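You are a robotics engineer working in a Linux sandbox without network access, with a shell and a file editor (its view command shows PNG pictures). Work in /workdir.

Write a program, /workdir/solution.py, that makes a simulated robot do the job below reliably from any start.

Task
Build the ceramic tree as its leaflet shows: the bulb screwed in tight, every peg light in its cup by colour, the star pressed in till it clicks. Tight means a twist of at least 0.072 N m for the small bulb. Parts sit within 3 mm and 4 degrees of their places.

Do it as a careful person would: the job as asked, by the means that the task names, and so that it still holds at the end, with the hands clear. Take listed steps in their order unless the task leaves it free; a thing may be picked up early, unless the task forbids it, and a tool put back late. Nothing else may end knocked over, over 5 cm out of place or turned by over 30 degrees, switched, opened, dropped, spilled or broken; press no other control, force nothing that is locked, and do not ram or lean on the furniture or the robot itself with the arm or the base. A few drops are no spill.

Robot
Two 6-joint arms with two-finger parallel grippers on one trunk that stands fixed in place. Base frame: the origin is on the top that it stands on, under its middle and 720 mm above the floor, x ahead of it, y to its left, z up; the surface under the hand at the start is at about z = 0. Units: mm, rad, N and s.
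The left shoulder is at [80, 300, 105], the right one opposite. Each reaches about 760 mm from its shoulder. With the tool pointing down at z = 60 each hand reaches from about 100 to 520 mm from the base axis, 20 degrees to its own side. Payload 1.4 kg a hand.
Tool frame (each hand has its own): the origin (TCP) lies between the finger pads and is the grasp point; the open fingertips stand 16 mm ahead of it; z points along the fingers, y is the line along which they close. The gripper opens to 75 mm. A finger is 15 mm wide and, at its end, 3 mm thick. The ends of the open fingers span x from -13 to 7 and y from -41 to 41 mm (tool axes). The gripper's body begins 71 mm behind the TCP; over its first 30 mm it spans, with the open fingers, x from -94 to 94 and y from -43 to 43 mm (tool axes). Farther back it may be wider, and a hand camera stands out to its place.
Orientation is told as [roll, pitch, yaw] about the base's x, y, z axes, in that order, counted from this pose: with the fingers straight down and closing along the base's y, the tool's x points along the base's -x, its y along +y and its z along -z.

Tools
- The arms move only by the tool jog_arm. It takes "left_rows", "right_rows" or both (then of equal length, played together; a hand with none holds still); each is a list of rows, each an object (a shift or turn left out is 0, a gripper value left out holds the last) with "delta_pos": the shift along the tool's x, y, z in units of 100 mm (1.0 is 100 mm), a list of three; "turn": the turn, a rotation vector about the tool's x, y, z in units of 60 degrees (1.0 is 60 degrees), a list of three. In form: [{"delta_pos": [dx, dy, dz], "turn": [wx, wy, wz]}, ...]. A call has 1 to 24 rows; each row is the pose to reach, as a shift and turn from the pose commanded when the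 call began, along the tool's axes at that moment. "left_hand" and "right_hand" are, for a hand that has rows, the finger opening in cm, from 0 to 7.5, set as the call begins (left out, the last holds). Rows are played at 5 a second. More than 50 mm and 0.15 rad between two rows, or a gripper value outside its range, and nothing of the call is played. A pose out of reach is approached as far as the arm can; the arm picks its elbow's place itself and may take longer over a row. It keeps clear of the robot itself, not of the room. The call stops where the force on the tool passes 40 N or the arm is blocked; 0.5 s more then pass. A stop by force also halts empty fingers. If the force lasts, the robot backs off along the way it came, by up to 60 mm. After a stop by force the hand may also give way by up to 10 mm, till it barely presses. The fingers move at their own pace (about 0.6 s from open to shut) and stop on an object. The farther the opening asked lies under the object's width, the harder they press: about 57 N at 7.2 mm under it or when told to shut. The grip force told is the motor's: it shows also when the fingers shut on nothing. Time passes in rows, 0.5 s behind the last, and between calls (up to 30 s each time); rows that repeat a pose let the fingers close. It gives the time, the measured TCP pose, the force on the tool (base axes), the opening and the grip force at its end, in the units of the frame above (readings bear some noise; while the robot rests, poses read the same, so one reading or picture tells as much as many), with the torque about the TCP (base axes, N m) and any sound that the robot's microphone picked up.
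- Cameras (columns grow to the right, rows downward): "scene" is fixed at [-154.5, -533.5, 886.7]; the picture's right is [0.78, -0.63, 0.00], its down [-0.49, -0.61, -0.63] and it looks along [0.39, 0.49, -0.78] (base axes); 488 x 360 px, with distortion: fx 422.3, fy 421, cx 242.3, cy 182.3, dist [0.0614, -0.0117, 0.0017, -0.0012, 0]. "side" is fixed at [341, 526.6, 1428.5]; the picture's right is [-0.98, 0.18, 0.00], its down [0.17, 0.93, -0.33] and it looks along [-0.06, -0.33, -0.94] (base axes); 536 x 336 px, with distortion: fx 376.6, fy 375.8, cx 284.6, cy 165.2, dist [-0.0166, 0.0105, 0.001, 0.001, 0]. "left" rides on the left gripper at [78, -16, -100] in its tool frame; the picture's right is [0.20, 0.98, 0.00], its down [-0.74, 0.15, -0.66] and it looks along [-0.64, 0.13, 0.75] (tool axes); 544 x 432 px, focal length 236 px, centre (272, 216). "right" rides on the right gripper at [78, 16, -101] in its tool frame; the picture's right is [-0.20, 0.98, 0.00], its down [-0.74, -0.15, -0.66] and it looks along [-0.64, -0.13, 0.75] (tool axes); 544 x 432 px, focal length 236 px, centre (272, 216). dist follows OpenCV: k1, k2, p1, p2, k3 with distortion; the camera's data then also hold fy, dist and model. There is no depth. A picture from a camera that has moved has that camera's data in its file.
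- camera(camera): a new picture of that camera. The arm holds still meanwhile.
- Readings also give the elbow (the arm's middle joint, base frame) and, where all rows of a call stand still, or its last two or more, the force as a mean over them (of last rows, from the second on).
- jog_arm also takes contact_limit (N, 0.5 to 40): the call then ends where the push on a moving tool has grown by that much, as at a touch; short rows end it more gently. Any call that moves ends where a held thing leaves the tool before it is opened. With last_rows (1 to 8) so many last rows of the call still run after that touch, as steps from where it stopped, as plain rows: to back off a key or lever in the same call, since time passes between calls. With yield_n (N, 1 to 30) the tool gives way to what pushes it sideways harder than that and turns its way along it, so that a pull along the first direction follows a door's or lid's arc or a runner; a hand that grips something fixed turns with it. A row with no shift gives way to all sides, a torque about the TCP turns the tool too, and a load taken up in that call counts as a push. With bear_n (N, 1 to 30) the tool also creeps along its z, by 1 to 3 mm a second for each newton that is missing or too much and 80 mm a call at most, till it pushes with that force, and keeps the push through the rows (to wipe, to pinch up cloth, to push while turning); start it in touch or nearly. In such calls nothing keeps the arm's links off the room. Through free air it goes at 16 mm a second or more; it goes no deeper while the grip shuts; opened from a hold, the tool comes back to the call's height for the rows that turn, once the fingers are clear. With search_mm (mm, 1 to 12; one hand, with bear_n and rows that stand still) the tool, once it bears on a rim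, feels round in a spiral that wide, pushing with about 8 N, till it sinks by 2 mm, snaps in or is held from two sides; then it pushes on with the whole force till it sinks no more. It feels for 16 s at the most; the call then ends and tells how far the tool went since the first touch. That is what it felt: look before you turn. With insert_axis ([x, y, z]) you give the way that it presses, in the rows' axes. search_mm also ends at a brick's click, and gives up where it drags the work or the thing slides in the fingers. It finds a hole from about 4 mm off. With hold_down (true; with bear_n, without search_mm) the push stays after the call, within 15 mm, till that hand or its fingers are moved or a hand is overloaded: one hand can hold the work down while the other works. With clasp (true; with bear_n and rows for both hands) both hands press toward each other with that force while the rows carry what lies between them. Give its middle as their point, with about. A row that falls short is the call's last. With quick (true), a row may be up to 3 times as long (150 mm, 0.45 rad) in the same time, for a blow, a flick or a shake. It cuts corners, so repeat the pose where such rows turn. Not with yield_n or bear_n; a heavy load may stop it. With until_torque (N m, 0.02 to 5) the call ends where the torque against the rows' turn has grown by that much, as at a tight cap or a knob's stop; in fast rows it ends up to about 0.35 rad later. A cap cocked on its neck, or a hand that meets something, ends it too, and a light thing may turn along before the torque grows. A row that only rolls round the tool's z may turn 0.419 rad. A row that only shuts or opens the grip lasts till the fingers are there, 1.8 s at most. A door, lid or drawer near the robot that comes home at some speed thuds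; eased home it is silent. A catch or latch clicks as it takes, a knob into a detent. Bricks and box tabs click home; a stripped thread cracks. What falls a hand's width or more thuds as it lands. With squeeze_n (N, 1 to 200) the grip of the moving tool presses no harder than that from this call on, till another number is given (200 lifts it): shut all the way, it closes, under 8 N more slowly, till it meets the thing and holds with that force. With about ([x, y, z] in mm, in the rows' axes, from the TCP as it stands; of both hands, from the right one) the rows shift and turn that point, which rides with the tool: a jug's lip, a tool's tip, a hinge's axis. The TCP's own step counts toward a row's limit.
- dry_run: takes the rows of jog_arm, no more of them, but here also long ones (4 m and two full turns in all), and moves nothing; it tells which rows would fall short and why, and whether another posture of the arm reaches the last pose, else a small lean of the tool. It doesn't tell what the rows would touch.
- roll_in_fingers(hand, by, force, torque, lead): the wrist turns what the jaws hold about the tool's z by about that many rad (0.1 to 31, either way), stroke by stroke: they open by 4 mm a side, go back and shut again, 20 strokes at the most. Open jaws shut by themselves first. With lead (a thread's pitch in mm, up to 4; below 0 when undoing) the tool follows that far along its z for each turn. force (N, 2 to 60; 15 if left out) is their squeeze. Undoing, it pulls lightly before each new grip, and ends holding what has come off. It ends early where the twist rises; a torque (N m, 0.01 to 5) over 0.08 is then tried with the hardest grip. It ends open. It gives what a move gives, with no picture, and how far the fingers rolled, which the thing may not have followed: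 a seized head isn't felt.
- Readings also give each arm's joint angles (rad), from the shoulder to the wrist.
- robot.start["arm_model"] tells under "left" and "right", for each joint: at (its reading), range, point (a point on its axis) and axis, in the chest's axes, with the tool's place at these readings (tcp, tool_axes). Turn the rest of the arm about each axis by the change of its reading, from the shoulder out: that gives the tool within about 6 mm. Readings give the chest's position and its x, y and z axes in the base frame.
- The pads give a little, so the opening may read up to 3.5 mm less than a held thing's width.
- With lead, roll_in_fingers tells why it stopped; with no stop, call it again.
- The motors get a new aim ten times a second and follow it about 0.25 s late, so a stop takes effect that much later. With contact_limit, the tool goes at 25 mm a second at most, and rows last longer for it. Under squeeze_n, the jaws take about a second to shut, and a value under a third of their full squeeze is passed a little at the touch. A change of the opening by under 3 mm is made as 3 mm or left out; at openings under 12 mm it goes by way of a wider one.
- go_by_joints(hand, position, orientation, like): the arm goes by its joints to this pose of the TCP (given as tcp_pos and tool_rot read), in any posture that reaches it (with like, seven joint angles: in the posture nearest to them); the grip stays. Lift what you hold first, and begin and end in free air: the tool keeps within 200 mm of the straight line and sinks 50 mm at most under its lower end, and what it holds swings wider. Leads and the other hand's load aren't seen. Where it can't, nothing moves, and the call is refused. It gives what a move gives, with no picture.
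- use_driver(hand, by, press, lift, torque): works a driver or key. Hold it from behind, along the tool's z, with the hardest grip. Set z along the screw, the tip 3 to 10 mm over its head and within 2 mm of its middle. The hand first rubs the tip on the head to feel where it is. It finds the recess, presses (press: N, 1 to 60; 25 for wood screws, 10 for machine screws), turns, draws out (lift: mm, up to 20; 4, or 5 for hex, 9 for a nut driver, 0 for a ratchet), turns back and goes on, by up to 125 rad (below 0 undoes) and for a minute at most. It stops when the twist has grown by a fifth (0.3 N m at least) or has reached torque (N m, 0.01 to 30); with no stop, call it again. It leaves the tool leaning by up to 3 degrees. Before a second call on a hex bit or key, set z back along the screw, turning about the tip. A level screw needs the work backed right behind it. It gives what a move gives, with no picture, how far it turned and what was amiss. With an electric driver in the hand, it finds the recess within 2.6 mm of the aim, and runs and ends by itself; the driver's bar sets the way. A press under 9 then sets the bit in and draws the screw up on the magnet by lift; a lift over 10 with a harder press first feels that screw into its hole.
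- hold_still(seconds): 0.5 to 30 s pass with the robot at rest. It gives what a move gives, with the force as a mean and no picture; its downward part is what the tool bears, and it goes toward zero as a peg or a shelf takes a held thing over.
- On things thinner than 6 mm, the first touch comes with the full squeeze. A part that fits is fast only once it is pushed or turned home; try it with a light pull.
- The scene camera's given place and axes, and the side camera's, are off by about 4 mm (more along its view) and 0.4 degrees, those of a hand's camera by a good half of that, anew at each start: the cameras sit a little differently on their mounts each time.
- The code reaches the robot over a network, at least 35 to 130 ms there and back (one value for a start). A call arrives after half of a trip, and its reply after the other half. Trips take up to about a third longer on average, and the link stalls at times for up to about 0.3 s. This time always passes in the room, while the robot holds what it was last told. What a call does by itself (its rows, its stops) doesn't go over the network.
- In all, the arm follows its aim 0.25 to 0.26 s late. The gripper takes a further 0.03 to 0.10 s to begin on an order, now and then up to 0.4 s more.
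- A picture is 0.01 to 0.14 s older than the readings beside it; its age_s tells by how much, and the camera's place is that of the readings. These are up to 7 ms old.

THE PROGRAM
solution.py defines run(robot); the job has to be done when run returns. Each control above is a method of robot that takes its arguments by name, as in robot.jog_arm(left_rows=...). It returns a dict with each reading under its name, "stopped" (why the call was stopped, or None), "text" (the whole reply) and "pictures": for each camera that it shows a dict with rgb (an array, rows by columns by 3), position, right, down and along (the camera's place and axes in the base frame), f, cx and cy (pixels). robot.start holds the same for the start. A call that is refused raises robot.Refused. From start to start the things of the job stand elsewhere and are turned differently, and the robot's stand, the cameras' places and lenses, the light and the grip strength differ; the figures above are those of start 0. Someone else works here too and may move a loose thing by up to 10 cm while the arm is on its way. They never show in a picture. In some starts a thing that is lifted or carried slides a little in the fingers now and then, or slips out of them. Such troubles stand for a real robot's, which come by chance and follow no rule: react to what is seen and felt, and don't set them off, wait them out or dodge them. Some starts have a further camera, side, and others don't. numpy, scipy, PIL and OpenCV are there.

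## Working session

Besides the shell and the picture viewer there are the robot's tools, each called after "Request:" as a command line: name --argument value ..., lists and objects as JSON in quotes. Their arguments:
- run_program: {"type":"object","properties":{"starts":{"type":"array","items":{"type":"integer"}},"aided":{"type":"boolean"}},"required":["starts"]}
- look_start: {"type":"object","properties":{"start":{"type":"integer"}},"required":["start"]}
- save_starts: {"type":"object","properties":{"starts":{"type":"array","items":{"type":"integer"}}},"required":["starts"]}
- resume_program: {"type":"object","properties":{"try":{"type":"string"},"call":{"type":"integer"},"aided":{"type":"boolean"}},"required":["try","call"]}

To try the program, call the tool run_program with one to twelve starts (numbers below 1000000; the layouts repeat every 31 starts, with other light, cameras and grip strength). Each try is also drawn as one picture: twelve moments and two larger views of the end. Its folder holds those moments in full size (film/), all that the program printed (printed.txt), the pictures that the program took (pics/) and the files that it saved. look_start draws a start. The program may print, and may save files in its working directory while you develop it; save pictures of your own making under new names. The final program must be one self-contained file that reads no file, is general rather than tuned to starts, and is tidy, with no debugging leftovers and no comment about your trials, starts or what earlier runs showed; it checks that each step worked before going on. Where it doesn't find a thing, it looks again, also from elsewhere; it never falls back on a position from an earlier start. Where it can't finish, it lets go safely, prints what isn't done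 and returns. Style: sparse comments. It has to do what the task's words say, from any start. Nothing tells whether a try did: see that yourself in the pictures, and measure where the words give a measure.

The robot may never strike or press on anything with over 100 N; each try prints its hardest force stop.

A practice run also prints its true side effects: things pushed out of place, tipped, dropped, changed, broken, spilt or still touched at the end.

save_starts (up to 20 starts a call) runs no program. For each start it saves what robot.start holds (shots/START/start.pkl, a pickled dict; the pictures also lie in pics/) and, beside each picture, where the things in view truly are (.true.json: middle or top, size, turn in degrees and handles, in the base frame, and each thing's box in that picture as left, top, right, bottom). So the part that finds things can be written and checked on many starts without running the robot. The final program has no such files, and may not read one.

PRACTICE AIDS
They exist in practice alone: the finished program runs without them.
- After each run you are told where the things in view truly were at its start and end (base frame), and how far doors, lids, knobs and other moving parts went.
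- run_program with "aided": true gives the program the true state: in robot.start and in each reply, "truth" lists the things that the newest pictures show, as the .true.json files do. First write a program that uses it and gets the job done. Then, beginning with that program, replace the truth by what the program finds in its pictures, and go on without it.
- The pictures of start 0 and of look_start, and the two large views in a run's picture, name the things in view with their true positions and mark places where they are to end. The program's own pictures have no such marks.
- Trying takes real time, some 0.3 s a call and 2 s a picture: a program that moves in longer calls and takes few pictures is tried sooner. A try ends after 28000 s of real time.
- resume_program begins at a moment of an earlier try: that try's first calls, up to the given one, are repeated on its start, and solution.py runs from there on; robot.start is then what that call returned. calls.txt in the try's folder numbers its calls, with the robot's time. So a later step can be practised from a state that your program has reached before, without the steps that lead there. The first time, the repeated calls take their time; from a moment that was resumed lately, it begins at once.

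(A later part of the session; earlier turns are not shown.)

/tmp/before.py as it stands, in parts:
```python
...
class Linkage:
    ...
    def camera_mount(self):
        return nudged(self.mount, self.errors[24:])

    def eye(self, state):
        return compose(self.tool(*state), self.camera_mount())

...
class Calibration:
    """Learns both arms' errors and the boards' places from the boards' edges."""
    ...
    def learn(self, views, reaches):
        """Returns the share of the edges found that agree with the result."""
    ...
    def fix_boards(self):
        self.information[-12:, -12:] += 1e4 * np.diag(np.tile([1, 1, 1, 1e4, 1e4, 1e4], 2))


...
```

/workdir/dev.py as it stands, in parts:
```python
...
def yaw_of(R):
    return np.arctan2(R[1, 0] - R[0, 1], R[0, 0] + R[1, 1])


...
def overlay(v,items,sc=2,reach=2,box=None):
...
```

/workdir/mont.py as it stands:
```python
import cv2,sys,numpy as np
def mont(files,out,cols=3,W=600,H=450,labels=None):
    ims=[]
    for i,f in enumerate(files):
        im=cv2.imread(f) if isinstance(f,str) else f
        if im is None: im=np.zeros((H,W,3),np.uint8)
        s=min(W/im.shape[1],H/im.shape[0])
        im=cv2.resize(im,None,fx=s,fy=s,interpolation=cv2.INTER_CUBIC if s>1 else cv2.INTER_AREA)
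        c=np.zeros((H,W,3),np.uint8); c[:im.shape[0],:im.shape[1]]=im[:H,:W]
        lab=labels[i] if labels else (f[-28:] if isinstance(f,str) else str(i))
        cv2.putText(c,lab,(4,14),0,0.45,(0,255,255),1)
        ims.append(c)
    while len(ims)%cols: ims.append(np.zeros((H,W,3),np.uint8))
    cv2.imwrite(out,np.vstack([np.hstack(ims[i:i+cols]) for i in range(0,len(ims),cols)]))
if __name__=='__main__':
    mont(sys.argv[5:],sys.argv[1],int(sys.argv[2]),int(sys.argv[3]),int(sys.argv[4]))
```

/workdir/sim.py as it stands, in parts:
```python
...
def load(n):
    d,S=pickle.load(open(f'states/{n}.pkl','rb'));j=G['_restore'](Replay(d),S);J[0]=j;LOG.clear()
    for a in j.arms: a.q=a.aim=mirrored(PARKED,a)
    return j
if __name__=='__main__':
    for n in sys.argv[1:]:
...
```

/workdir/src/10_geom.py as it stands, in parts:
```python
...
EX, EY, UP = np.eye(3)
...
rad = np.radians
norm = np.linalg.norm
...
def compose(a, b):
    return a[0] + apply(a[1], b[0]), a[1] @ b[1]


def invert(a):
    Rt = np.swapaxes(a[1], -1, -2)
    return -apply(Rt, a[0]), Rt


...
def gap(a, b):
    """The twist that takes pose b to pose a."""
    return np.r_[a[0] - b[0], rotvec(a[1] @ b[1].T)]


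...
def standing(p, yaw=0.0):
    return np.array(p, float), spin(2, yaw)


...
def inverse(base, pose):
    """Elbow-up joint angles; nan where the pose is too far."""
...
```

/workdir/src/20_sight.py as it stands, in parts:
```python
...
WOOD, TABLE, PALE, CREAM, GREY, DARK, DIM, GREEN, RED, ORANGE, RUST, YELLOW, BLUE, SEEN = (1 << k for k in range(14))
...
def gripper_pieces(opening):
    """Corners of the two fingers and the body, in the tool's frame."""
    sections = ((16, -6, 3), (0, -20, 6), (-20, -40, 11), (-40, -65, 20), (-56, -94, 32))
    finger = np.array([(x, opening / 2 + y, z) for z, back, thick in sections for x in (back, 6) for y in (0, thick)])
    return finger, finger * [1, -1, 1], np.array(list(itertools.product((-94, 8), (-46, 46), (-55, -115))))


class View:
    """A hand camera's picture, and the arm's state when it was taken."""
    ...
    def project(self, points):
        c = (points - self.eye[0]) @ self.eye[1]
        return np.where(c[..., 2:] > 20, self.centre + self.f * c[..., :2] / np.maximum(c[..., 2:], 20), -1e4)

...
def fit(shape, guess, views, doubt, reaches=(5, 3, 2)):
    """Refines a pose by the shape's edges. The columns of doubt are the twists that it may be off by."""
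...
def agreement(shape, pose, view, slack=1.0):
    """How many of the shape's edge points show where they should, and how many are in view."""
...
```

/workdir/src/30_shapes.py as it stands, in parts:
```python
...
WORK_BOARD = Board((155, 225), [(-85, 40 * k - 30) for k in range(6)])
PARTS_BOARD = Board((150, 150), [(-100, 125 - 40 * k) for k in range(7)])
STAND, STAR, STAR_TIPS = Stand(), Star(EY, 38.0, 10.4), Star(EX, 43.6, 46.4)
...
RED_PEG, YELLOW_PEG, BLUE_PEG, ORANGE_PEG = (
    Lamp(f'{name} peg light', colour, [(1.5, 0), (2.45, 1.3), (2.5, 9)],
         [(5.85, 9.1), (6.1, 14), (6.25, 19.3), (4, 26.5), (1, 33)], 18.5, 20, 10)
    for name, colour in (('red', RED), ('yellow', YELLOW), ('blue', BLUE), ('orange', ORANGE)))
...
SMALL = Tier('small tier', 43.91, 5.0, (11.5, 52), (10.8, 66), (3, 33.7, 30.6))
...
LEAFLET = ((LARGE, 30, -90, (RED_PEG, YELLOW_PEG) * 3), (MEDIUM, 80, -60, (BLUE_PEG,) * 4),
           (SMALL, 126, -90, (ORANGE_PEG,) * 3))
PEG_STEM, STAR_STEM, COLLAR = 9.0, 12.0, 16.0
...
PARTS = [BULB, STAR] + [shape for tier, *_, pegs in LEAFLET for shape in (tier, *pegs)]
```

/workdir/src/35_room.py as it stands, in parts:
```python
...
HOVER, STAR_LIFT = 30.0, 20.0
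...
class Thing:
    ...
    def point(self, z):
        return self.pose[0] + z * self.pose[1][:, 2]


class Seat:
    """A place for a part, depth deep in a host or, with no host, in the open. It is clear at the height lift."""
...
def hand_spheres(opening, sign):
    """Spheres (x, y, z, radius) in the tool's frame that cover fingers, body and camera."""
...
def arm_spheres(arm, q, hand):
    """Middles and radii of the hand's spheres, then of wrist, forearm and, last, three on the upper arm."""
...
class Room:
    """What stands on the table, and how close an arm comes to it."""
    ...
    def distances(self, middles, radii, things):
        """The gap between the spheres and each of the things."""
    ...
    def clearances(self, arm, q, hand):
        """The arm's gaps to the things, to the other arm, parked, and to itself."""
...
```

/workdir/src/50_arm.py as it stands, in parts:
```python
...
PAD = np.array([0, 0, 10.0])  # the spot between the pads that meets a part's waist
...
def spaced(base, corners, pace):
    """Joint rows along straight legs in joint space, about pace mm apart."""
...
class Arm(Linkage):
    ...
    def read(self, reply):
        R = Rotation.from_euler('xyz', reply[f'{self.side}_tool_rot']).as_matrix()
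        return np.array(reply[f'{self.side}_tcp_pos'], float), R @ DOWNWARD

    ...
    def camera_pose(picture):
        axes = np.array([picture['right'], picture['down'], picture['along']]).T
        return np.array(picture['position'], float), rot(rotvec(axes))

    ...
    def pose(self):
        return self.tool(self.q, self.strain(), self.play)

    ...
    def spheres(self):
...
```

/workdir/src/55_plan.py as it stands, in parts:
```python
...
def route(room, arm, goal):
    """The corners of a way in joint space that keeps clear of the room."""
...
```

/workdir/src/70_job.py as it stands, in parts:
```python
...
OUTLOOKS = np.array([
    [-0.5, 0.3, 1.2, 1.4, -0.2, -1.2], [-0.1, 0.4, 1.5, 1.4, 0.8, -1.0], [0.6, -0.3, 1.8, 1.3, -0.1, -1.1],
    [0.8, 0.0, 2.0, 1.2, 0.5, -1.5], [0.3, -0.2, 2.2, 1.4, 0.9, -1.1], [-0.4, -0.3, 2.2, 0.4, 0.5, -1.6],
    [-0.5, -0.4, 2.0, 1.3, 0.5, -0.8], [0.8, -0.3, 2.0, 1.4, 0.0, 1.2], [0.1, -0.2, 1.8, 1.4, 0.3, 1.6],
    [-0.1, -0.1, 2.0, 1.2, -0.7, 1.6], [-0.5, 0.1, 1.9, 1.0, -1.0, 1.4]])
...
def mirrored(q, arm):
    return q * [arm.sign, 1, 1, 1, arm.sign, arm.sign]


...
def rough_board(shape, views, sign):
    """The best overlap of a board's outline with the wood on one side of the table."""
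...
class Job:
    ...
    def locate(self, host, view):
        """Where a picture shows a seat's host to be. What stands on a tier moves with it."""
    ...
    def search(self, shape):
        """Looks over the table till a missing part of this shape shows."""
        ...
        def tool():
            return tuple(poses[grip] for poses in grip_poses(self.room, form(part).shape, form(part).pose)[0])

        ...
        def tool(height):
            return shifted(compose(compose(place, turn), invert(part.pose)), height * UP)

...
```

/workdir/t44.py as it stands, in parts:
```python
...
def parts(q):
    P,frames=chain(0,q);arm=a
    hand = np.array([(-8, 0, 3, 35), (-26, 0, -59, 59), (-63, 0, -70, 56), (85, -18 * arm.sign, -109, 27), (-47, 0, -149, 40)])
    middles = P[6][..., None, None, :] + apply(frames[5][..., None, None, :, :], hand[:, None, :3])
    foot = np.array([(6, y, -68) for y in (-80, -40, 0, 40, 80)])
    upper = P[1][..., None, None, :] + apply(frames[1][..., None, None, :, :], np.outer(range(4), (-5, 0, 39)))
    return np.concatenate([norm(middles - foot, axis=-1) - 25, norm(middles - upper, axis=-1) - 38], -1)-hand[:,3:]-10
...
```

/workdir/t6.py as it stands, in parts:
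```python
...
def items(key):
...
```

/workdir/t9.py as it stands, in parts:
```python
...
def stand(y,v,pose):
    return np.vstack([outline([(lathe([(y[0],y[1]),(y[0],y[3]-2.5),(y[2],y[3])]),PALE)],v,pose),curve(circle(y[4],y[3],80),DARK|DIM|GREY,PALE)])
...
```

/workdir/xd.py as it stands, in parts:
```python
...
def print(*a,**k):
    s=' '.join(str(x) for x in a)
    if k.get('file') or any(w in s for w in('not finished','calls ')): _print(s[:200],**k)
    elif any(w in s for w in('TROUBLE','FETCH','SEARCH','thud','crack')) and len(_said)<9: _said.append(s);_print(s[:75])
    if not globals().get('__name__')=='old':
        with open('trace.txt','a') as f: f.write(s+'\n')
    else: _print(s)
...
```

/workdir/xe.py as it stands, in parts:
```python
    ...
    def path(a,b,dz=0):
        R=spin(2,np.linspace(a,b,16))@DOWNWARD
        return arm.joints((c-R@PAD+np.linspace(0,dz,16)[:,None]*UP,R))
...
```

```bash
cd /workdir; cat > t82.py <<'EOF'
import re,glob,collections,numpy as np
D=collections.defaultdict(list)
for f in sorted(glob.glob('runs/02[1-4]_*/trace.txt')):
    L=open(f).read().split('\n');shape=None;put=None
    for i,l in enumerate(L):
        if m:=re.search(r'TAKE \w+ (\w+)\(',l): shape=m[1]
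        if m:=re.search(r'#(\d+) PUT.* (\w+)$',l): put=m[2];call=m[1]
        if l.startswith('   IN') and 'dip' in L[i-1]:
            v=np.array(re.findall(r'\[([^\]]*)\]',L[i-1])[-1].split(),float);s=np.array(re.findall(r'\[([^\]]*)\]',l)[-1].split(),float)
            nxt=' '.join(L[i+1:i+26]).split('TAKE')[0]
            kind='peg' if shape[3]=='l' else 'tier' if shape[3]=='t' else shape
            D[kind].append((np.hypot(*(v[:2]+s)),v[2],'TROUBLE' in nxt,f[5:-10],call,shape,put))
for k,v in D.items():
    good=np.array([x[0] for x in v if not x[2]])
    print(k,len(v),np.percentile(good,[50,80,90,97,100]).round(1),'over',(good>3.2).sum())
    print('   bad',[(round(x[0],1),x[1],x[3],x[4],x[5]) for x in v if x[2]])
    print('   big',[(round(x[0],1),x[1],x[3],x[4],x[5],x[6]) for x in v if not x[2] and x[0]>2.8])
EOF
python t82.py | sed 's/np.float64//g'
```

```text
bulb 10 [0.6 1.3 1.6 1.8 1.9] over 0
   bad [((0.4), (3.2), '022_start110', '60', 'bulb'), ((2.7), (2.7), '022_start110', '107', 'bulb'), ((0.8), (4.1), '024_start141', '66', 'bulb')]
   big []
tier 29 [1.1 2.2 2.3 2.7 3.4] over 1
   bad [((2.8), (9.0), '024_start102', '513', 'medt'), ((0.7), (5.9), '024_start141', '645', 'medt')]
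   big [((3.4), (10.6), '024_start102', '558', 'medt', 'built')]
peg 127 [0.9 1.5 1.7 2.2 2.8] over 0
   bad [((1.3), (6.8), '024_start104', '314', 'redl'), ((3.9), (8.8), '024_start141', '944', 'oral'), ((4.0), (9.2), '024_start141', '994', 'oral'), ((2.3), (6.8), '024_start141', '1078', 'oral'), ((2.1), (7.7), '024_start141', '1123', 'oral'), ((2.2), (7.3), '024_start141', '1190', 'oral')]
   big []
stas 11 [1.8 2.7 2.9 3.2 3.3] over 1
   bad [((1.7), (6.6), '022_start110', '1261', 'stas')]
   big [((2.8), (10.9), '024_start102', '890', 'stas', 'built'), ((3.3), (11.3), '024_start104', '829', 'stas', 'built')]
```

Request:
save_starts --starts '[1263,1253,1259,1265,1244,1254,1260,1261,1262,1264]'

```text
shots/1263: start.pkl, pics/000_scene.true.json, pics/000_right.true.json, pics/000_left.true.json, pics/000_side.true.json
shots/1253: start.pkl, pics/000_scene.true.json, pics/000_right.true.json, pics/000_left.true.json, pics/000_side.true.json
shots/1259: start.pkl, pics/000_scene.true.json, pics/000_right.true.json, pics/000_left.true.json, pics/000_side.true.json
shots/1265: start.pkl, pics/000_scene.true.json, pics/000_right.true.json, pics/000_left.true.json, pics/000_side.true.json
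shots/1244: start.pkl, pics/000_scene.true.json, pics/000_right.true.json, pics/000_left.true.json, pics/000_side.true.json
shots/1254: start.pkl, pics/000_scene.true.json, pics/000_right.true.json, pics/000_left.true.json, pics/000_side.true.json
shots/1260: start.pkl, pics/000_scene.true.json, pics/000_right.true.json, pics/000_left.true.json, pics/000_side.true.json
shots/1261: start.pkl, pics/000_scene.true.json, pics/000_right.true.json, pics/000_left.true.json, pics/000_side.true.json
shots/1262: start.pkl, pics/000_scene.true.json, pics/000_right.true.json, pics/000_left.true.json, pics/000_side.true.json
shots/1264: start.pkl, pics/000_scene.true.json, pics/000_right.true.json, pics/000_left.true.json, pics/000_side.true.json
```

```bash
cd /workdir; export OMP_NUM_THREADS=1 OPENBLAS_NUM_THREADS=1; cat dev.py | head -80; cat > rebuild.py <<'EOF'
"""state of a final-build run, rebuilt from its pictures"""
from dev import *
import dev,glob,json,os,types
def pics(d):
    return sorted((int(os.path.basename(f).split('_')[0]),os.path.basename(f)[:-4].split('_')[1],f) for f in glob.glob(d+'/pics/*.png') if not os.path.basename(f).startswith('000'))
def view_of(j,item,opening=None):
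    n,side,f=item;a=j.arms[side=='right'];p=json.load(open(f[:-4]+'.json'));p['rgb']=cv2.imread(f)[...,::-1].copy()
    q=inverse(a.base,compose(a.camera_pose(p),invert(a.mount)));a.play=np.clip((q-a.q)/0.004,-1,1);a.q=a.aim=q;a.width=opening or 24
    v=View(p,a,(q,np.zeros(6),a.play))
    if not opening:
        v.eye=a.camera_mount();dark=v.classes&(GREY|DARK)>0
        def score(o):
            r=np.zeros(dark.shape,'u1')
            for piece in gripper_pieces(o)[:2]: cv2.fillConvexPoly(r,cv2.convexHull(v.project(piece).astype('i4')),1)
            return dark[r>0].mean()
        a.width=max((11.5,23.5,34,47.6,59.4,75),key=score);v=View(p,a,(q,np.zeros(6),a.play))
    v.n=n;return v
def rebuild(run,n,upto=10**9,keep=12):
    d=f'runs/{run}_start{n}';R=types.SimpleNamespace(start=pickle.load(open(f'shots/{n}/start.pkl','rb')),Refused=Exception)
    j=Job(R);P=[p for p in pics(d) if p[0]<=upto];V=[view_of(j,p,75) for p in P[:22]]
    B=[rough_board(WORK_BOARD,V,1),rough_board(PARTS_BOARD,V,-1)];c=j.calibration=Calibration(j.arms,B);c.learn(V,(50,30,14,6,3,2));c.fix_boards()
    room=j.room=Room(j.arms,B);V=[]
    for p in P[22:-keep:3]+P[-keep:]:
        v=view_of(j,p);c.learn([v],(3,2));v.eye=v.arm.eye(v.state);V=V[-keep+1:]+[v]
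    for shape,h,turn,pegs in LEAFLET:
        seat=Seat(room.stand,standing([0,0,h],rad(turn)),COLLAR);t=Thing(shape,seat.pose(),seat);room.built[seat]=shape;room.parts.append(t)
        t.pose=fit(shape,t.pose,V,np.diag([1,1,.7,.004,.004,.03]))
        for cup,peg in zip(shape.cups,pegs):
            s=Seat(t,standing(cup-PEG_STEM*UP),PEG_STEM);room.built[s]=peg;room.parts.append(Thing(peg,s.pose(),s))
    s=Seat(t,standing([0,0,SMALL.height-STAR_STEM]),STAR_STEM,STAR_LIFT);room.built[s]=STAR;room.parts.append(Thing(STAR,s.pose(),s))
    for p in room.parts: p.sure=True
    return j,V
EOF
cat > t83.py <<'EOF'
from rebuild import *
for n in sys.argv[2:]:
    j,V=rebuild(sys.argv[1],n);print('==',n,j.room.stand.pose[0].round(1),round(np.degrees(yaw_of(j.room.stand.pose[1])),1),[v.n for v in V])
    for t in j.room.parts:
        if isinstance(t.shape,Tier):
            print('  ',t.shape.name,' '.join(f"{v.n}:{np.degrees(gap(p:=fit(t.shape,t.pose,[v],np.diag([1,1,.7,.004,.004,.03])),t.seat.pose())[5]):.1f}({agreement(t.shape,p,v)[0]})" for v in V))
    for v in V: v.arm=v.arm.side
    j.robot=None
    for a in j.arms: a.robot=None;a.reply=None
    pickle.dump((j,V),open(f'/tmp/rb_{n}.pkl','wb'))
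EOF
(python t83.py 025 1263 1253 1259 1265 1244 > /tmp/o1 2>&1 &) ; python t83.py 025 1254 1260 1261 1262 1264 > /tmp/o2 2>&1; sleep 8; cat /tmp/o1 /tmp/o2
```

```text
import glob,pickle,time,json,sys
exec(''.join(open(f).read() for f in sorted(glob.glob('/workdir/src/*.py'))))
from mont import mont
def wrap(a, period=2 * np.pi):
    return (a + period / 2) % period - period / 2


def yaw_of(R):
    return np.arctan2(R[1, 0] - R[0, 1], R[0, 0] + R[1, 1])


np.set_printoptions(precision=3,suppress=True,linewidth=200)
def campose(pic): return np.array(pic['position'],float),Rotation.from_matrix(np.array([pic['right'],pic['down'],pic['along']]).T).as_matrix()
def toolpose(r,h): return np.array(r[h+'_tcp_pos'],float),Rotation.from_euler('xyz',r[h+'_tool_rot']).as_matrix()@DOWNWARD
PAL={WOOD:(60,110,150),TABLE:(150,130,90),DARK:(50,50,50),PALE:(255,255,255),GREEN:(0,160,0),RED:(0,0,255),ORANGE:(0,128,255),YELLOW:(0,255,255),BLUE:(255,0,0)}
def labimg(v):
    o=np.zeros(v.labels.shape+(3,),'u1');o[:]=(255,0,255)
    for b,c in PAL.items(): o[v.labels&b>0]=c
    return o
def overlay(v,items,sc=2,reach=2,box=None):
    im=cv2.resize(v.rgb[...,::-1].clip(0,255).astype('u1'),None,fx=sc,fy=sc,interpolation=cv2.INTER_CUBIC)
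    def dot(u,c,r=12):
        if abs(u).max()<900: cv2.circle(im,tuple(int(a) for a in ((u+.5)*sc-.5)*16),r,c,-1,cv2.LINE_AA,4)
    for sh,pose in items:
        E=sh.edges(v,pose)
        for u in v.project(pose[0]+E[:,:3]@pose[1].T): dot(u,(255,0,255))
        for p in v.match(E,pose,reach): dot(p[3:5]*v.f+v.centre,(255,255,0),14)
    if box is not None:
        c,r=box; u=((v.project(np.array(c,float))+.5)*sc).astype(int); r=int(r*sc)
        im=cv2.copyMakeBorder(im,r,r,r,r,cv2.BORDER_CONSTANT); u=np.clip(u,0,[im.shape[1]-2*r,im.shape[0]-2*r]); im=im[u[1]:u[1]+2*r,u[0]:u[0]+2*r]
    return im
class End(BaseException): pass
class Replay:
    replay=True
    class Refused(Exception): pass
    def count(s): return s.i
    def __init__(s,d,stop=None):
        D=pickle.load(open(d+'/rec.pkl','rb'));s.start=D['start'];s.log=D['log'];s.i=0;s.stop=stop
    def __getattr__(s,n):
        def f(**k):
            if s.i>=len(s.log) or s.i==s.stop: raise End('end of log')
            m,kk,o=s.log[s.i]
            if m!=n: raise End(f'diverged at {s.i}: {n} vs {m}')
            s.i+=1
            if isinstance(o,str): raise s.Refused(o)
            o=dict(o)
            if o.get('pictures'): o['pictures']={h:dict(p,rgb=cv2.imdecode(p['rgb'],1)) for h,p in o['pictures'].items()}
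            return o
        return f
def logviews(d):
    """Rebuilds arms and views from a recorded run."""
    R=Replay(d);arms={h:Arm(R,h) for h in('left','right')};V=[]
    for i,(n,k,o) in enumerate(R.log):
        if isinstance(o,str): continue
        if n=='camera':
            if k['camera'] in arms:
                R.i=i;v=arms[k['camera']].look();v.call=i+1;V.append(v)
            continue
        if n=='dry_run': continue
        for h,a in arms.items():
            if n=='go_by_joints' and k['hand']==h: a.aim=inverse(a.base,(np.array(k['position']),Rotation.from_euler('xyz',k['orientation']).as_matrix()@DOWNWARD))
            elif n=='jog_arm' and h+'_rows' in k:
                r=k[h+'_rows'][-1];a.aim=inverse(a.base,compose(forward(a.base,a.aim),(np.array(r['delta_pos'])*100,rot(np.array(r['turn'])*rad(60)))))
            elif k.get('hand')!=h: continue
            a.note(o)
    return list(arms.values()),V
def calibrated(d,n=22):
    arms,V=logviews(d);B=[rough_board(WORK_BOARD,V[:n],1),rough_board(PARTS_BOARD,V[:n],-1)];C=Calibration(arms,B);C.learn(V[:n],(50,30,14,6,3,2))
    return arms,V,C
NAMES={'large tree tier':LARGE,'medium tree tier':MEDIUM,'small tree tier':SMALL,'small bulb':BULB,'red peg light':RED_PEG,'blue peg light':BLUE_PEG,'yellow peg light':YELLOW_PEG,'orange peg light':ORANGE_PEG}
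def truths(n):
    T={}
    for f in glob.glob(f'/workdir/shots/{n}/pics/*.true.json'):
        for o in json.load(open(f))['things']: T[o['name'],tuple(o['centre'])]=o
    return list(T.values())
def nominal(wx=355,wy=245,pb=(375,-340,0)):
    R=Replay('/workdir/runs/012_start3');arms=[Arm(R,h) for h in('left','right')]
    for a in arms: a.q=mirrored(PARKED,a)
    return arms,Room(arms,[Thing(WORK_BOARD,standing([wx,wy,0])),Thing(PARTS_BOARD,standing([pb[0],pb[1],0],pb[2]))])
def showc(c): return ''.join('.' if not np.isfinite(x) else str(int(x)) if x<10 else '#' for x in c)
== 1263 [293.1  85.9  10. ] -0.9 [848, 853, 860, 865, 871, 931, 936, 937, 939, 942, 944, 946]
   large tier 848:0.5(29) 853:0.7(0) 860:0.7(0) 865:-1.0(4) 871:0.5(6) 931:3.0(14) 936:1.9(5) 937:2.4(3) 939:0.4(80) 942:0.7(67) 944:0.3(54) 946:0.7(66)
   medium tier 848:-0.1(36) 853:0.2(0) 860:0.2(0) 865:0.8(17) 871:-0.0(22) 931:-0.3(24) 936:0.5(7) 937:0.8(5) 939:-0.4(82) 942:0.0(86) 944:-0.2(62) 946:-0.1(42)
   small tier 848:-0.1(159) 853:-0.3(0) 860:-0.3(0) 865:-0.1(114) 871:-0.2(108) 931:-1.3(111) 936:-2.6(67) 937:-2.6(71) 939:-4.1(110) 942:-4.3(107) 944:-4.3(66) 946:-2.3(14)
== 1253 [294.5 137.   10. ] 0.5 [865, 870, 873, 971, 974, 1046, 1053, 1054, 1057, 1061, 1066, 1069]
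   large tier 865:0.1(0) 870:0.1(0) 873:-0.9(3) 971:-0.9(2) 974:1.3(1) 1046:0.1(0) 1053:0.1(0) 1054:0.1(0) 1057:0.3(97) 1061:0.3(44) 1066:0.1(52) 1069:0.2(57)
   medium tier 865:-0.1(0) 870:3.6(1) 873:0.0(5) 971:0.2(11) 974:0.6(6) 1046:-0.1(0) 1053:-0.1(0) 1054:-1.5(3) 1057:-0.2(85) 1061:-0.1(53) 1066:-0.2(67) 1069:-0.2(53)
   small tier 865:-1.5(0) 870:-0.2(89) 873:0.1(109) 971:-0.3(106) 974:-0.3(106) 1046:-1.5(0) 1053:-1.5(0) 1054:-1.2(64) 1057:-1.4(111) 1061:-1.5(127) 1066:-1.7(108) 1069:-2.2(10)
== 1259 [287.2  84.8  10. ] -1.5 [780, 789, 798, 801, 902, 942, 946, 947, 950, 953, 955, 957]
   large tier 780:0.6(5) 789:-1.3(16) 798:-1.1(19) 801:-2.4(9) 902:-2.6(5) 942:0.7(9) 946:0.1(8) 947:0.5(9) 950:-0.3(91) 953:-0.3(60) 955:-0.4(52) 957:-0.1(56)
   medium tier 780:-0.5(21) 789:0.0(18) 798:0.5(15) 801:0.2(17) 902:0.1(14) 942:0.4(24) 946:0.1(10) 947:0.5(10) 950:0.1(87) 953:0.1(91) 955:-0.0(39) 957:0.2(27)
   small tier 780:1.3(117) 789:1.4(117) 798:1.6(111) 801:1.5(116) 902:1.4(113) 942:0.6(118) 946:0.6(67) 947:0.6(67) 950:0.7(112) 953:0.4(96) 955:0.4(35) 957:1.4(0)
== 1265 [303.1  82.6  10. ] -1.4 [777, 782, 792, 797, 800, 877, 884, 885, 888, 891, 893, 895]
   large tier 777:-0.6(28) 782:0.3(0) 792:0.3(0) 797:-1.6(10) 800:-1.4(11) 877:0.4(17) 884:0.3(0) 885:0.2(1) 888:-0.1(87) 891:-0.0(55) 893:-0.1(52) 895:0.1(50)
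   medium tier 777:0.5(35) 782:1.3(0) 792:1.3(0) 797:0.9(16) 800:0.9(20) 877:1.2(23) 884:2.7(9) 885:3.6(10) 888:0.7(103) 891:0.5(66) 893:0.7(22) 895:1.1(30)
   small tier 777:0.5(152) 782:0.0(0) 792:0.0(0) 797:0.4(115) 800:0.5(115) 877:0.3(114) 884:-0.6(56) 885:-0.4(56) 888:0.1(112) 891:0.0(110) 893:-0.6(47) 895:-0.5(7)
== 1244 [293.   88.2  10. ] 0.0 [796, 804, 809, 813, 831, 835, 836, 839, 842, 844, 846, 848]
   large tier 796:-0.5(0) 804:-0.5(0) 809:1.0(0) 813:-2.8(6) 831:0.6(13) 835:-1.8(7) 836:-1.5(7) 839:-0.6(82) 842:-0.5(46) 844:-0.5(63) 846:-0.4(39) 848:-0.5(61)
   medium tier 796:0.8(0) 804:0.8(0) 809:1.5(19) 813:1.5(15) 831:1.5(21) 835:2.1(10) 836:3.3(14) 839:0.9(93) 842:1.0(66) 844:0.9(72) 846:1.0(57) 848:0.7(43)
   small tier 796:-0.1(0) 804:-0.1(0) 809:-0.1(110) 813:-0.0(110) 831:0.0(111) 835:0.1(66) 836:0.1(67) 839:0.2(112) 842:-0.0(132) 844:-0.1(122) 846:-0.4(41) 848:-0.6(18)
== 1254 [242.9 138.3  10. ] -0.1 [816, 822, 829, 834, 836, 850, 853, 854, 857, 860, 863, 867]
   large tier 816:1.0(28) 822:0.4(0) 829:0.4(0) 834:-1.4(5) 836:0.1(2) 850:-2.5(15) 853:0.4(0) 854:0.5(1) 857:0.5(93) 860:0.5(37) 863:0.5(41) 867:0.2(70)
   medium tier 816:-0.4(30) 822:-0.2(0) 829:-0.2(0) 834:1.4(1) 836:1.9(6) 850:-0.2(17) 853:-1.0(4) 854:-0.9(4) 857:-0.0(96) 860:-0.1(79) 863:-0.0(59) 867:-0.2(67)
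   small tier 816:0.1(158) 822:0.3(0) 829:0.3(0) 834:0.2(93) 836:0.3(106) 850:0.1(103) 853:-0.0(59) 854:-0.0(59) 857:0.0(118) 860:-0.3(92) 863:-0.0(126) 867:-0.9(18)
== 1260 [280.7  84.   10. ] -0.5 [874, 879, 886, 888, 898, 905, 906, 909, 913, 915, 917, 919]
   large tier 874:0.1(0) 879:-1.7(18) 886:-0.6(16) 888:-2.3(7) 898:0.8(17) 905:-1.0(8) 906:-1.0(7) 909:-0.1(92) 913:-0.0(49) 915:0.0(54) 917:-0.1(41) 919:0.1(51)
   medium tier 874:0.5(0) 879:-0.1(12) 886:0.6(16) 888:0.5(16) 898:0.4(19) 905:0.3(7) 906:0.2(7) 909:-0.1(98) 913:-0.1(75) 915:-0.0(80) 917:-0.1(60) 919:0.3(33)
   small tier 874:1.5(0) 879:1.7(113) 886:1.8(110) 888:1.8(109) 898:1.7(111) 905:1.6(64) 906:1.6(67) 909:1.7(90) 913:1.5(141) 915:1.6(118) 917:1.4(32) 919:1.5(0)
== 1261 [296.9  89.8  10. ] 0.4 [813, 818, 823, 829, 832, 849, 852, 853, 856, 859, 861, 863]
   large tier 813:1.0(29) 818:-0.3(0) 823:-0.3(0) 829:-2.3(9) 832:0.7(3) 849:1.4(23) 852:-1.6(6) 853:-0.9(7) 856:-0.5(84) 859:-0.6(60) 861:-0.5(44) 863:-0.4(61)
   medium tier 813:0.3(36) 818:0.7(0) 823:0.7(0) 829:0.8(13) 832:0.4(17) 849:0.8(23) 852:0.4(8) 853:1.2(7) 856:0.2(93) 859:0.2(90) 861:0.4(62) 863:0.6(20)
   small tier 813:0.9(157) 818:0.7(0) 823:0.7(0) 829:0.9(109) 832:0.9(103) 849:0.7(112) 852:0.5(52) 853:0.5(54) 856:0.5(96) 859:0.1(98) 861:0.2(45) 863:0.5(8)
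== 1262 [300.6  86.7  10. ] -0.4 [810, 816, 832, 837, 840, 857, 864, 865, 868, 871, 873, 875]
   large tier 810:-0.5(4) 816:-1.2(0) 832:-1.2(0) 837:1.4(6) 840:-3.0(7) 857:-0.1(27) 864:-2.3(7) 865:-1.0(9) 868:-0.6(92) 871:-1.0(74) 873:-1.0(56) 875:-0.8(60)
   medium tier 810:-2.3(9) 816:-0.1(0) 832:-0.1(0) 837:-0.2(18) 840:-0.4(17) 857:0.1(28) 864:-0.9(15) 865:-0.6(18) 868:0.4(102) 871:0.7(96) 873:0.3(41) 875:0.6(34)
   small tier 810:1.4(120) 816:0.7(0) 832:0.7(0) 837:1.3(118) 840:1.3(120) 857:1.3(128) 864:0.5(86) 865:0.5(87) 868:0.7(110) 871:0.4(88) 873:0.1(60) 875:0.7(0)
== 1264 [284.5  87.5  10. ] 0.1 [857, 865, 870, 872, 889, 893, 894, 897, 900, 902, 904, 906]
   large tier 857:1.5(0) 865:1.5(0) 870:-2.6(12) 872:2.2(7) 889:2.1(17) 893:3.1(8) 894:2.8(11) 897:1.0(89) 900:2.0(41) 902:1.6(50) 904:1.0(35) 906:1.4(47)
   medium tier 857:-0.2(0) 865:-0.2(0) 870:-0.5(18) 872:0.0(18) 889:-0.3(24) 893:-0.0(7) 894:-1.2(7) 897:-0.5(83) 900:-0.5(66) 902:-0.5(61) 904:-0.5(74) 906:-1.3(28)
   small tier 857:-0.5(0) 865:-0.5(0) 870:-0.5(107) 872:-0.4(113) 889:-0.6(109) 893:-0.7(56) 894:-0.6(63) 897:-0.6(114) 900:-0.7(133) 902:-0.5(108) 904:-1.0(49) 906:-1.0(12)
```

```bash
cd /workdir; export OMP_NUM_THREADS=1 OPENBLAS_NUM_THREADS=1; cat > t84.py <<'EOF'
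from dev import *
def load(n):
    j,V=pickle.load(open(f'/tmp/rb_{n}.pkl','rb'))
    same={s.name:s for s in PARTS}
    for p in j.room.parts: p.shape=same[p.shape.name]
    for k in j.room.built: j.room.built[k]=same[j.room.built[k].name]
    for v in V: v.arm=j.arms[v.arm=='right']
    return j,V
if __name__=='__main__':
    import dev,__main__
    j,V=load(sys.argv[1]);ims=[]
    for v in V:
        if str(v.n) in sys.argv[2:]:
            t=[p for p in j.room.parts if p.shape is SMALL][0];j.locate(t,v)
            items=[(p.shape,p.pose) for p in j.room.parts if p.shape is ORANGE_PEG]
            im=overlay(v,items,3,2,(t.point(35),105));cv2.putText(im,str(v.n),(5,20),0,.7,(0,255,255),2);ims.append(im)
    ims+=[ims[0]*0]*(len(ims)%2);cv2.imwrite('v/a.png',np.vstack([np.hstack(ims[i:i+2]) for i in range(0,len(ims),2)]))
EOF
python t84.py 1263 871 931 936 939
```

```text
(no output)
```

View /workdir/v/a.png

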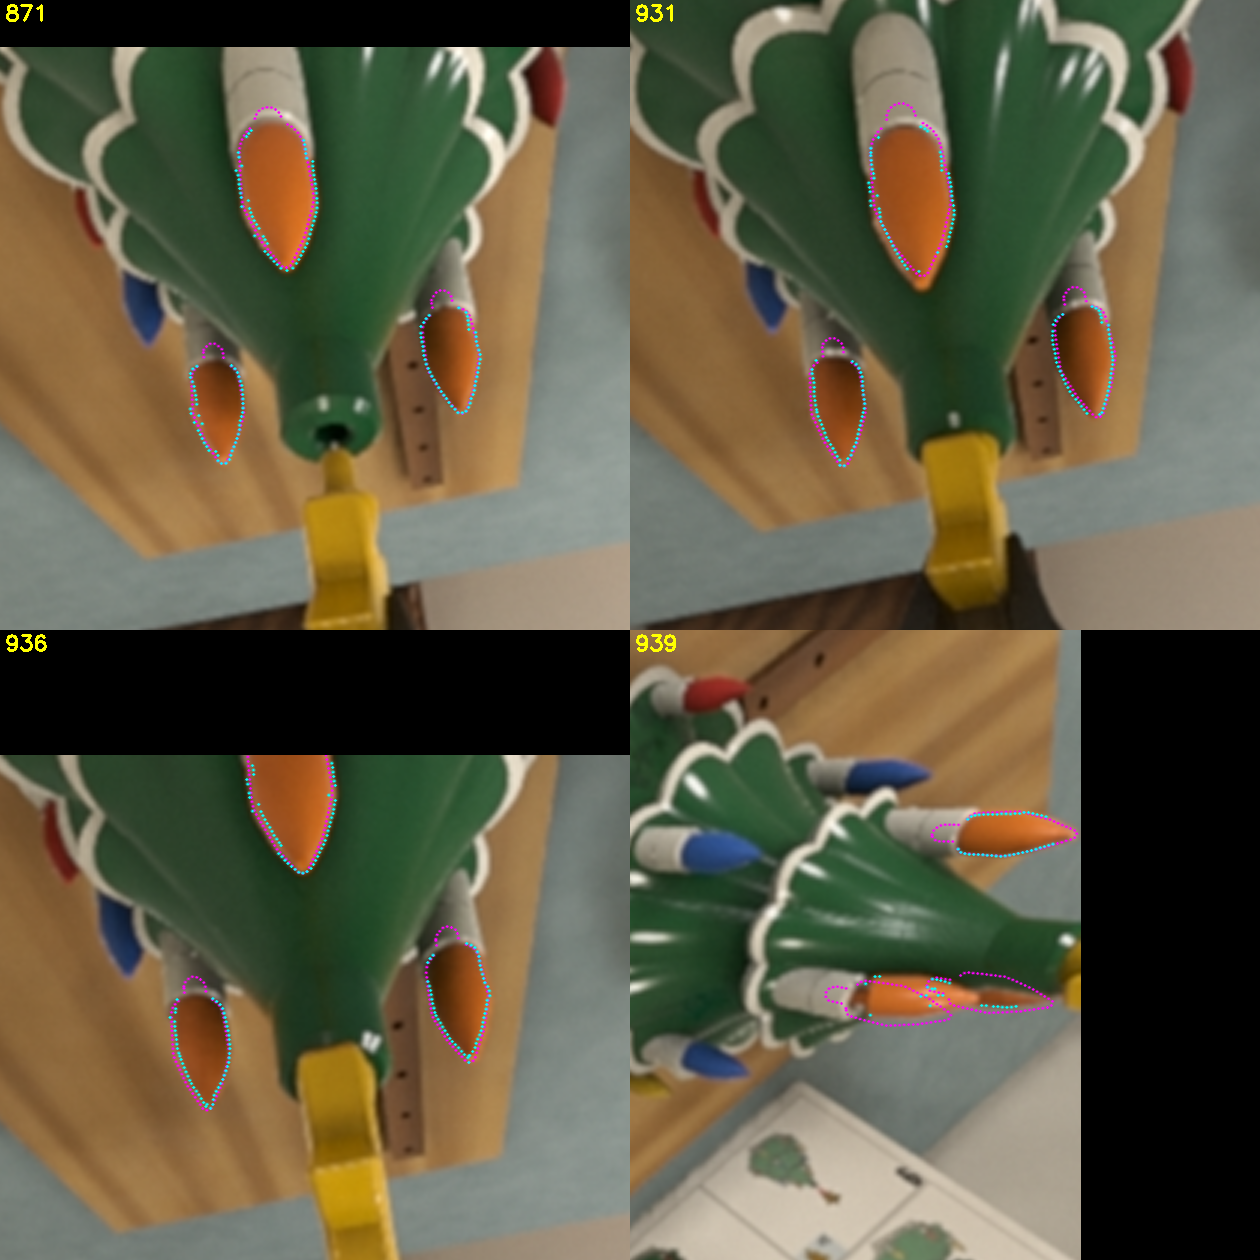

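```bash
cd /workdir; export OMP_NUM_THREADS=1 OPENBLAS_NUM_THREADS=1; cat > t85.py <<'EOF'
from t84 import *
for n in sys.argv[1:]:
    j,V=load(n);R=[v for v in V if v.arm.side=='right'];a=j.arms[1];room=j.room
    v0,v1=R[-2],R[-1];a.q=v0.state[0];a.width=23.5
    goal=min(mirrored(OUTLOOKS,a),key=lambda q:norm(q-v1.state[0]))
    print('==',n,v0.n,v1.n,'q',a.q,'goal',goal,'tcp',a.tool(a.q)[0],'z',a.tool(a.q)[1][:,2],'y',a.tool(a.q)[1][:,1],'eye',v0.eye[0],'star',room.parts[-1].pose[0])
    cs=route(room,a,goal);print(cs)
    names=[getattr(t.shape,'name','f') for t in room.fixed+room.parts]+['other','own']
    path=spaced(a.base,[a.q,*cs],12)
    print('  rows',len(spaced(a.base,[a.q,*cs],35)))
    for q in [a.q,*path[:14]]:
        g=room.clearances(a,q,a.spheres());k=np.argsort(g)[:3];print('  ',a.tool(q)[0].round(),[(names[i][:6],round(float(g[i]),1)) for i in k])
EOF
python t85.py 1263 1259
```

```text
== 1263 937 939 q [ 0.939  0.614  0.465  1.44  -0.401 -0.569] goal [ 0.5 -0.4  2.   1.3 -0.5  0.8] tcp [301.179  90.535 260.225] z [-0.004  0.604 -0.797] y [-1.     0.002  0.006] eye [285.289 -34.35  293.364] star [294.155  85.074 189.913]
[[ 0.5 -0.4  2.   1.3 -0.5  0.8]]
  rows 17
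   [301.  91. 260.] [('star', -1.0), ('f', 40.0), ('f', 40.0)]
   [300.  85. 261.] [('star', -0.2), ('f', 40.0), ('f', 40.0)]
   [300.  80. 261.] [('star', 0.5), ('f', 40.0), ('f', 40.0)]
   [299.  74. 262.] [('star', 1.5), ('f', 40.0), ('f', 40.0)]
   [298.  69. 262.] [('star', 2.6), ('f', 40.0), ('f', 40.0)]
   [296.  63. 263.] [('star', 3.8), ('f', 40.0), ('f', 40.0)]
   [295.  58. 263.] [('star', 5.1), ('f', 40.0), ('f', 40.0)]
   [293.  52. 263.] [('star', 5.8), ('f', 40.0), ('f', 40.0)]
   [292.  47. 263.] [('star', 6.8), ('f', 40.0), ('f', 40.0)]
   [290.  41. 263.] [('star', 9.9), ('f', 40.0), ('f', 40.0)]
   [288.  36. 263.] [('star', 13.2), ('f', 40.0), ('f', 40.0)]
   [286.  31. 263.] [('star', 17.4), ('f', 40.0), ('f', 40.0)]
   [284.  25. 263.] [('star', 22.1), ('f', 40.0), ('f', 40.0)]
   [282.  20. 263.] [('star', 26.9), ('f', 40.0), ('f', 40.0)]
   [280.  15. 262.] [('star', 31.9), ('f', 40.0), ('f', 40.0)]
== 1259 947 950 q [ 0.989  0.579  0.48   1.398 -0.351 -0.537] goal [ 0.5 -0.4  2.   1.3 -0.5  0.8] tcp [291.422  83.636 269.309] z [-0.008  0.61  -0.792] y [-1.    -0.016 -0.001] eye [274.772 -43.09  301.124] star [287.345  83.894 189.787]
[[ 0.744  0.167  1.01   1.501 -0.426  0.131]
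 [ 0.5   -0.4    2.     1.3   -0.5    0.8  ]]
  rows 18
   [291.  84. 269.] [('star', 4.9), ('f', 40.0), ('f', 40.0)]
   [291.  78. 270.] [('star', 6.3), ('f', 40.0), ('f', 40.0)]
   [290.  72. 271.] [('star', 7.8), ('f', 40.0), ('f', 40.0)]
   [289.  66. 272.] [('star', 9.3), ('f', 40.0), ('f', 40.0)]
   [288.  60. 273.] [('star', 8.8), ('f', 40.0), ('f', 40.0)]
   [287.  55. 274.] [('star', 8.6), ('f', 40.0), ('f', 40.0)]
   [286.  49. 274.] [('star', 11.1), ('f', 40.0), ('f', 40.0)]
   [284.  43. 275.] [('star', 14.8), ('f', 40.0), ('f', 40.0)]
   [283.  38. 276.] [('star', 18.4), ('f', 40.0), ('f', 40.0)]
   [281.  32. 277.] [('star', 22.7), ('f', 40.0), ('f', 40.0)]
   [280.  27. 277.] [('star', 27.6), ('f', 40.0), ('f', 40.0)]
   [278.  21. 278.] [('star', 32.9), ('f', 40.0), ('f', 40.0)]
   [276.  16. 279.] [('star', 37.4), ('f', 40.0), ('f', 40.0)]
   [274.  11. 280.] [('f', 40.0), ('f', 40.0), ('f', 40.0)]
   [272.   5. 280.] [('f', 40.0), ('f', 40.0), ('f', 40.0)]
```

```bash
cd /workdir; export OMP_NUM_THREADS=1 OPENBLAS_NUM_THREADS=1; cat > t86.py <<'EOF'
from t84 import *
ims=[]
for n in sys.argv[1:]:
    j,V=load(n);R=[v for v in V if v.arm.side=='right'];a=j.arms[1];room=j.room;s=room.parts[-1]
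    print('==',n)
    for v in R[-5:-2]:
        T=a.tool(*v.state);a.q=v.state[0]
        print('  ',v.n,a.q,'pad-star',(compose(T,(PAD,np.eye(3)))[0]-s.pose[0]).round(1),'z',T[1][:,2],'gap',room.distances(*arm_spheres(a,a.q,hand_spheres(23.5,-1)),[s]).round(1))
        if n=='1263' and v.n>900: ims.append(v.rgb[...,::-1].astype('u1'))
cv2.imwrite('v/a.png',np.hstack(ims))
EOF
python t86.py 1263 1259 1253 1265 1244 1254 1260 1261 1262 1264
```

```text
== 1263
   871 [ 0.946  0.543  0.598  1.415 -0.375 -0.566] pad-star [ 0.  -0.4 56.3] z [-0.002  0.569 -0.822] gap [5.6]
   931 [ 0.941  0.532  0.694  1.359 -0.388 -0.577] pad-star [ 2.5  1.7 38.2] z [-0.025  0.555 -0.832] gap [2.5]
   936 [ 0.939  0.612  0.471  1.439 -0.401 -0.569] pad-star [ 7.1 11.2 61.3] z [-0.005  0.602 -0.799] gap [-1.]
== 1259
   902 [ 0.988  0.424  0.808  1.211 -0.348 -0.52 ] pad-star [ 0.8  0.3 58.6] z [ 0.001  0.619 -0.785] gap [5.4]
   942 [ 0.989  0.407  0.909  1.154 -0.352 -0.535] pad-star [ 0.4  1.7 39.7] z [-0.016  0.603 -0.797] gap [4.9]
   946 [ 0.989  0.579  0.48   1.397 -0.351 -0.537] pad-star [ 4.1  5.8 71.6] z [-0.008  0.61  -0.792] gap [5.]
== 1253
   974 [ 0.934  0.586  0.655  1.272 -0.476 -0.452] pad-star [ 3.8  0.8 56.1] z [-0.005  0.689 -0.725] gap [1.9]
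   1046 [ 0.93     nan    nan    nan -0.504 -0.482] pad-star [nan nan nan] z [nan nan nan] gap [40.]
   1053 [ 0.917  0.715  0.413  1.398 -0.532 -0.445] pad-star [nan nan nan] z [nan nan nan] gap [-1.]
== 1265
   800 [ 0.944  0.488  0.703  1.372 -0.387 -0.517] pad-star [-2.1  1.5 60.9] z [ 0.012  0.595 -0.804] gap [3.3]
   877 [ 0.943  0.522  0.712  1.361 -0.398 -0.524] pad-star [ 1.1  7.1 44.7] z [-0.012  0.578 -0.816] gap [4.6]
   884 [ 0.94   0.631  0.377  1.507 -0.389 -0.509] pad-star [ 6.6 11.2 80.4] z [ 0.035  0.626 -0.779] gap [12.4]
== 1244
   813 [ 0.925  0.506  0.711  1.371 -0.4   -0.572] pad-star [ 0.4  1.3 55.9] z [ 0.002  0.607 -0.795] gap [5.7]
   831 [ 0.925  0.537  0.716  1.376 -0.402 -0.578] pad-star [ 1.8  3.8 40.1] z [-0.02   0.581 -0.814] gap [3.6]
   835 [ 0.925  0.609  0.468  1.506 -0.402 -0.564] pad-star [ 1.   3.8 69.8] z [ 0.002  0.611 -0.792] gap [5.9]
== 1254
   836 [ 1.104  0.394  0.942  1.077 -0.279 -0.314] pad-star [ 2.  -0.3 53.2] z [ 0.002  0.68  -0.733] gap [3.8]
   850 [ 1.101  0.396  1.002  1.031 -0.295 -0.317] pad-star [ 2.9  3.1 37.6] z [-0.015  0.674 -0.739] gap [2.5]
   853 [ 1.1    0.484  0.726  1.216 -0.295 -0.317] pad-star [ 2.3  2.1 68.8] z [-0.015  0.675 -0.738] gap [4.3]
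== 1260
   888 [ 0.963  0.396  0.866  1.204 -0.405 -0.503] pad-star [ 0.3  0.1 53. ] z [-0.014  0.613 -0.79 ] gap [5.6]
   898 [ 0.964  0.404  0.908  1.18  -0.411 -0.516] pad-star [ 1.1  2.5 39. ] z [-0.031  0.598 -0.801] gap [4.3]
   905 [ 0.962  0.518  0.568  1.387 -0.411 -0.516] pad-star [ 1.   1.3 73.9] z [-0.022  0.61  -0.792] gap [8.6]
== 1261
   832 [ 0.903  0.53   0.672  1.429 -0.399 -0.508] pad-star [ 0.6  0.1 53.2] z [-0.02   0.598 -0.801] gap [5.3]
   849 [ 0.907  0.54   0.718  1.404 -0.399 -0.518] pad-star [ 1.7  2.9 37.3] z [-0.037  0.578 -0.815] gap [3.5]
   852 [ 0.904  0.599  0.48   1.516 -0.401 -0.5  ] pad-star [ 1.9  4.4 71.4] z [-0.005  0.622 -0.783] gap [5.9]
== 1262
   840 [ 0.907  0.553  0.591  1.466 -0.416 -0.516] pad-star [ 1.2  1.8 59.8] z [-0.014  0.597 -0.802] gap [4.3]
   857 [ 0.91   0.593  0.593  1.485 -0.414 -0.525] pad-star [ 1.9  2.8 41. ] z [-0.043  0.558 -0.828] gap [3.]
   864 [ 0.902  0.614  0.448  1.545 -0.422 -0.5  ] pad-star [ 2.1  1.9 67.9] z [-0.014  0.602 -0.798] gap [4.]
== 1264
   872 [ 0.937  0.443  0.811  1.285 -0.38  -0.484] pad-star [ 0.9  0.2 52.3] z [ 0.005  0.6   -0.8  ] gap [4.8]
   889 [ 0.934  0.447  0.863  1.255 -0.396 -0.493] pad-star [ 1.8  2.2 37.9] z [-0.018  0.59  -0.807] gap [3.8]
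   893 [ 0.936  0.612  0.441  1.474 -0.396 -0.489] pad-star [ 5.3  9.8 71.9] z [-0.002  0.615 -0.789] gap [5.]
```

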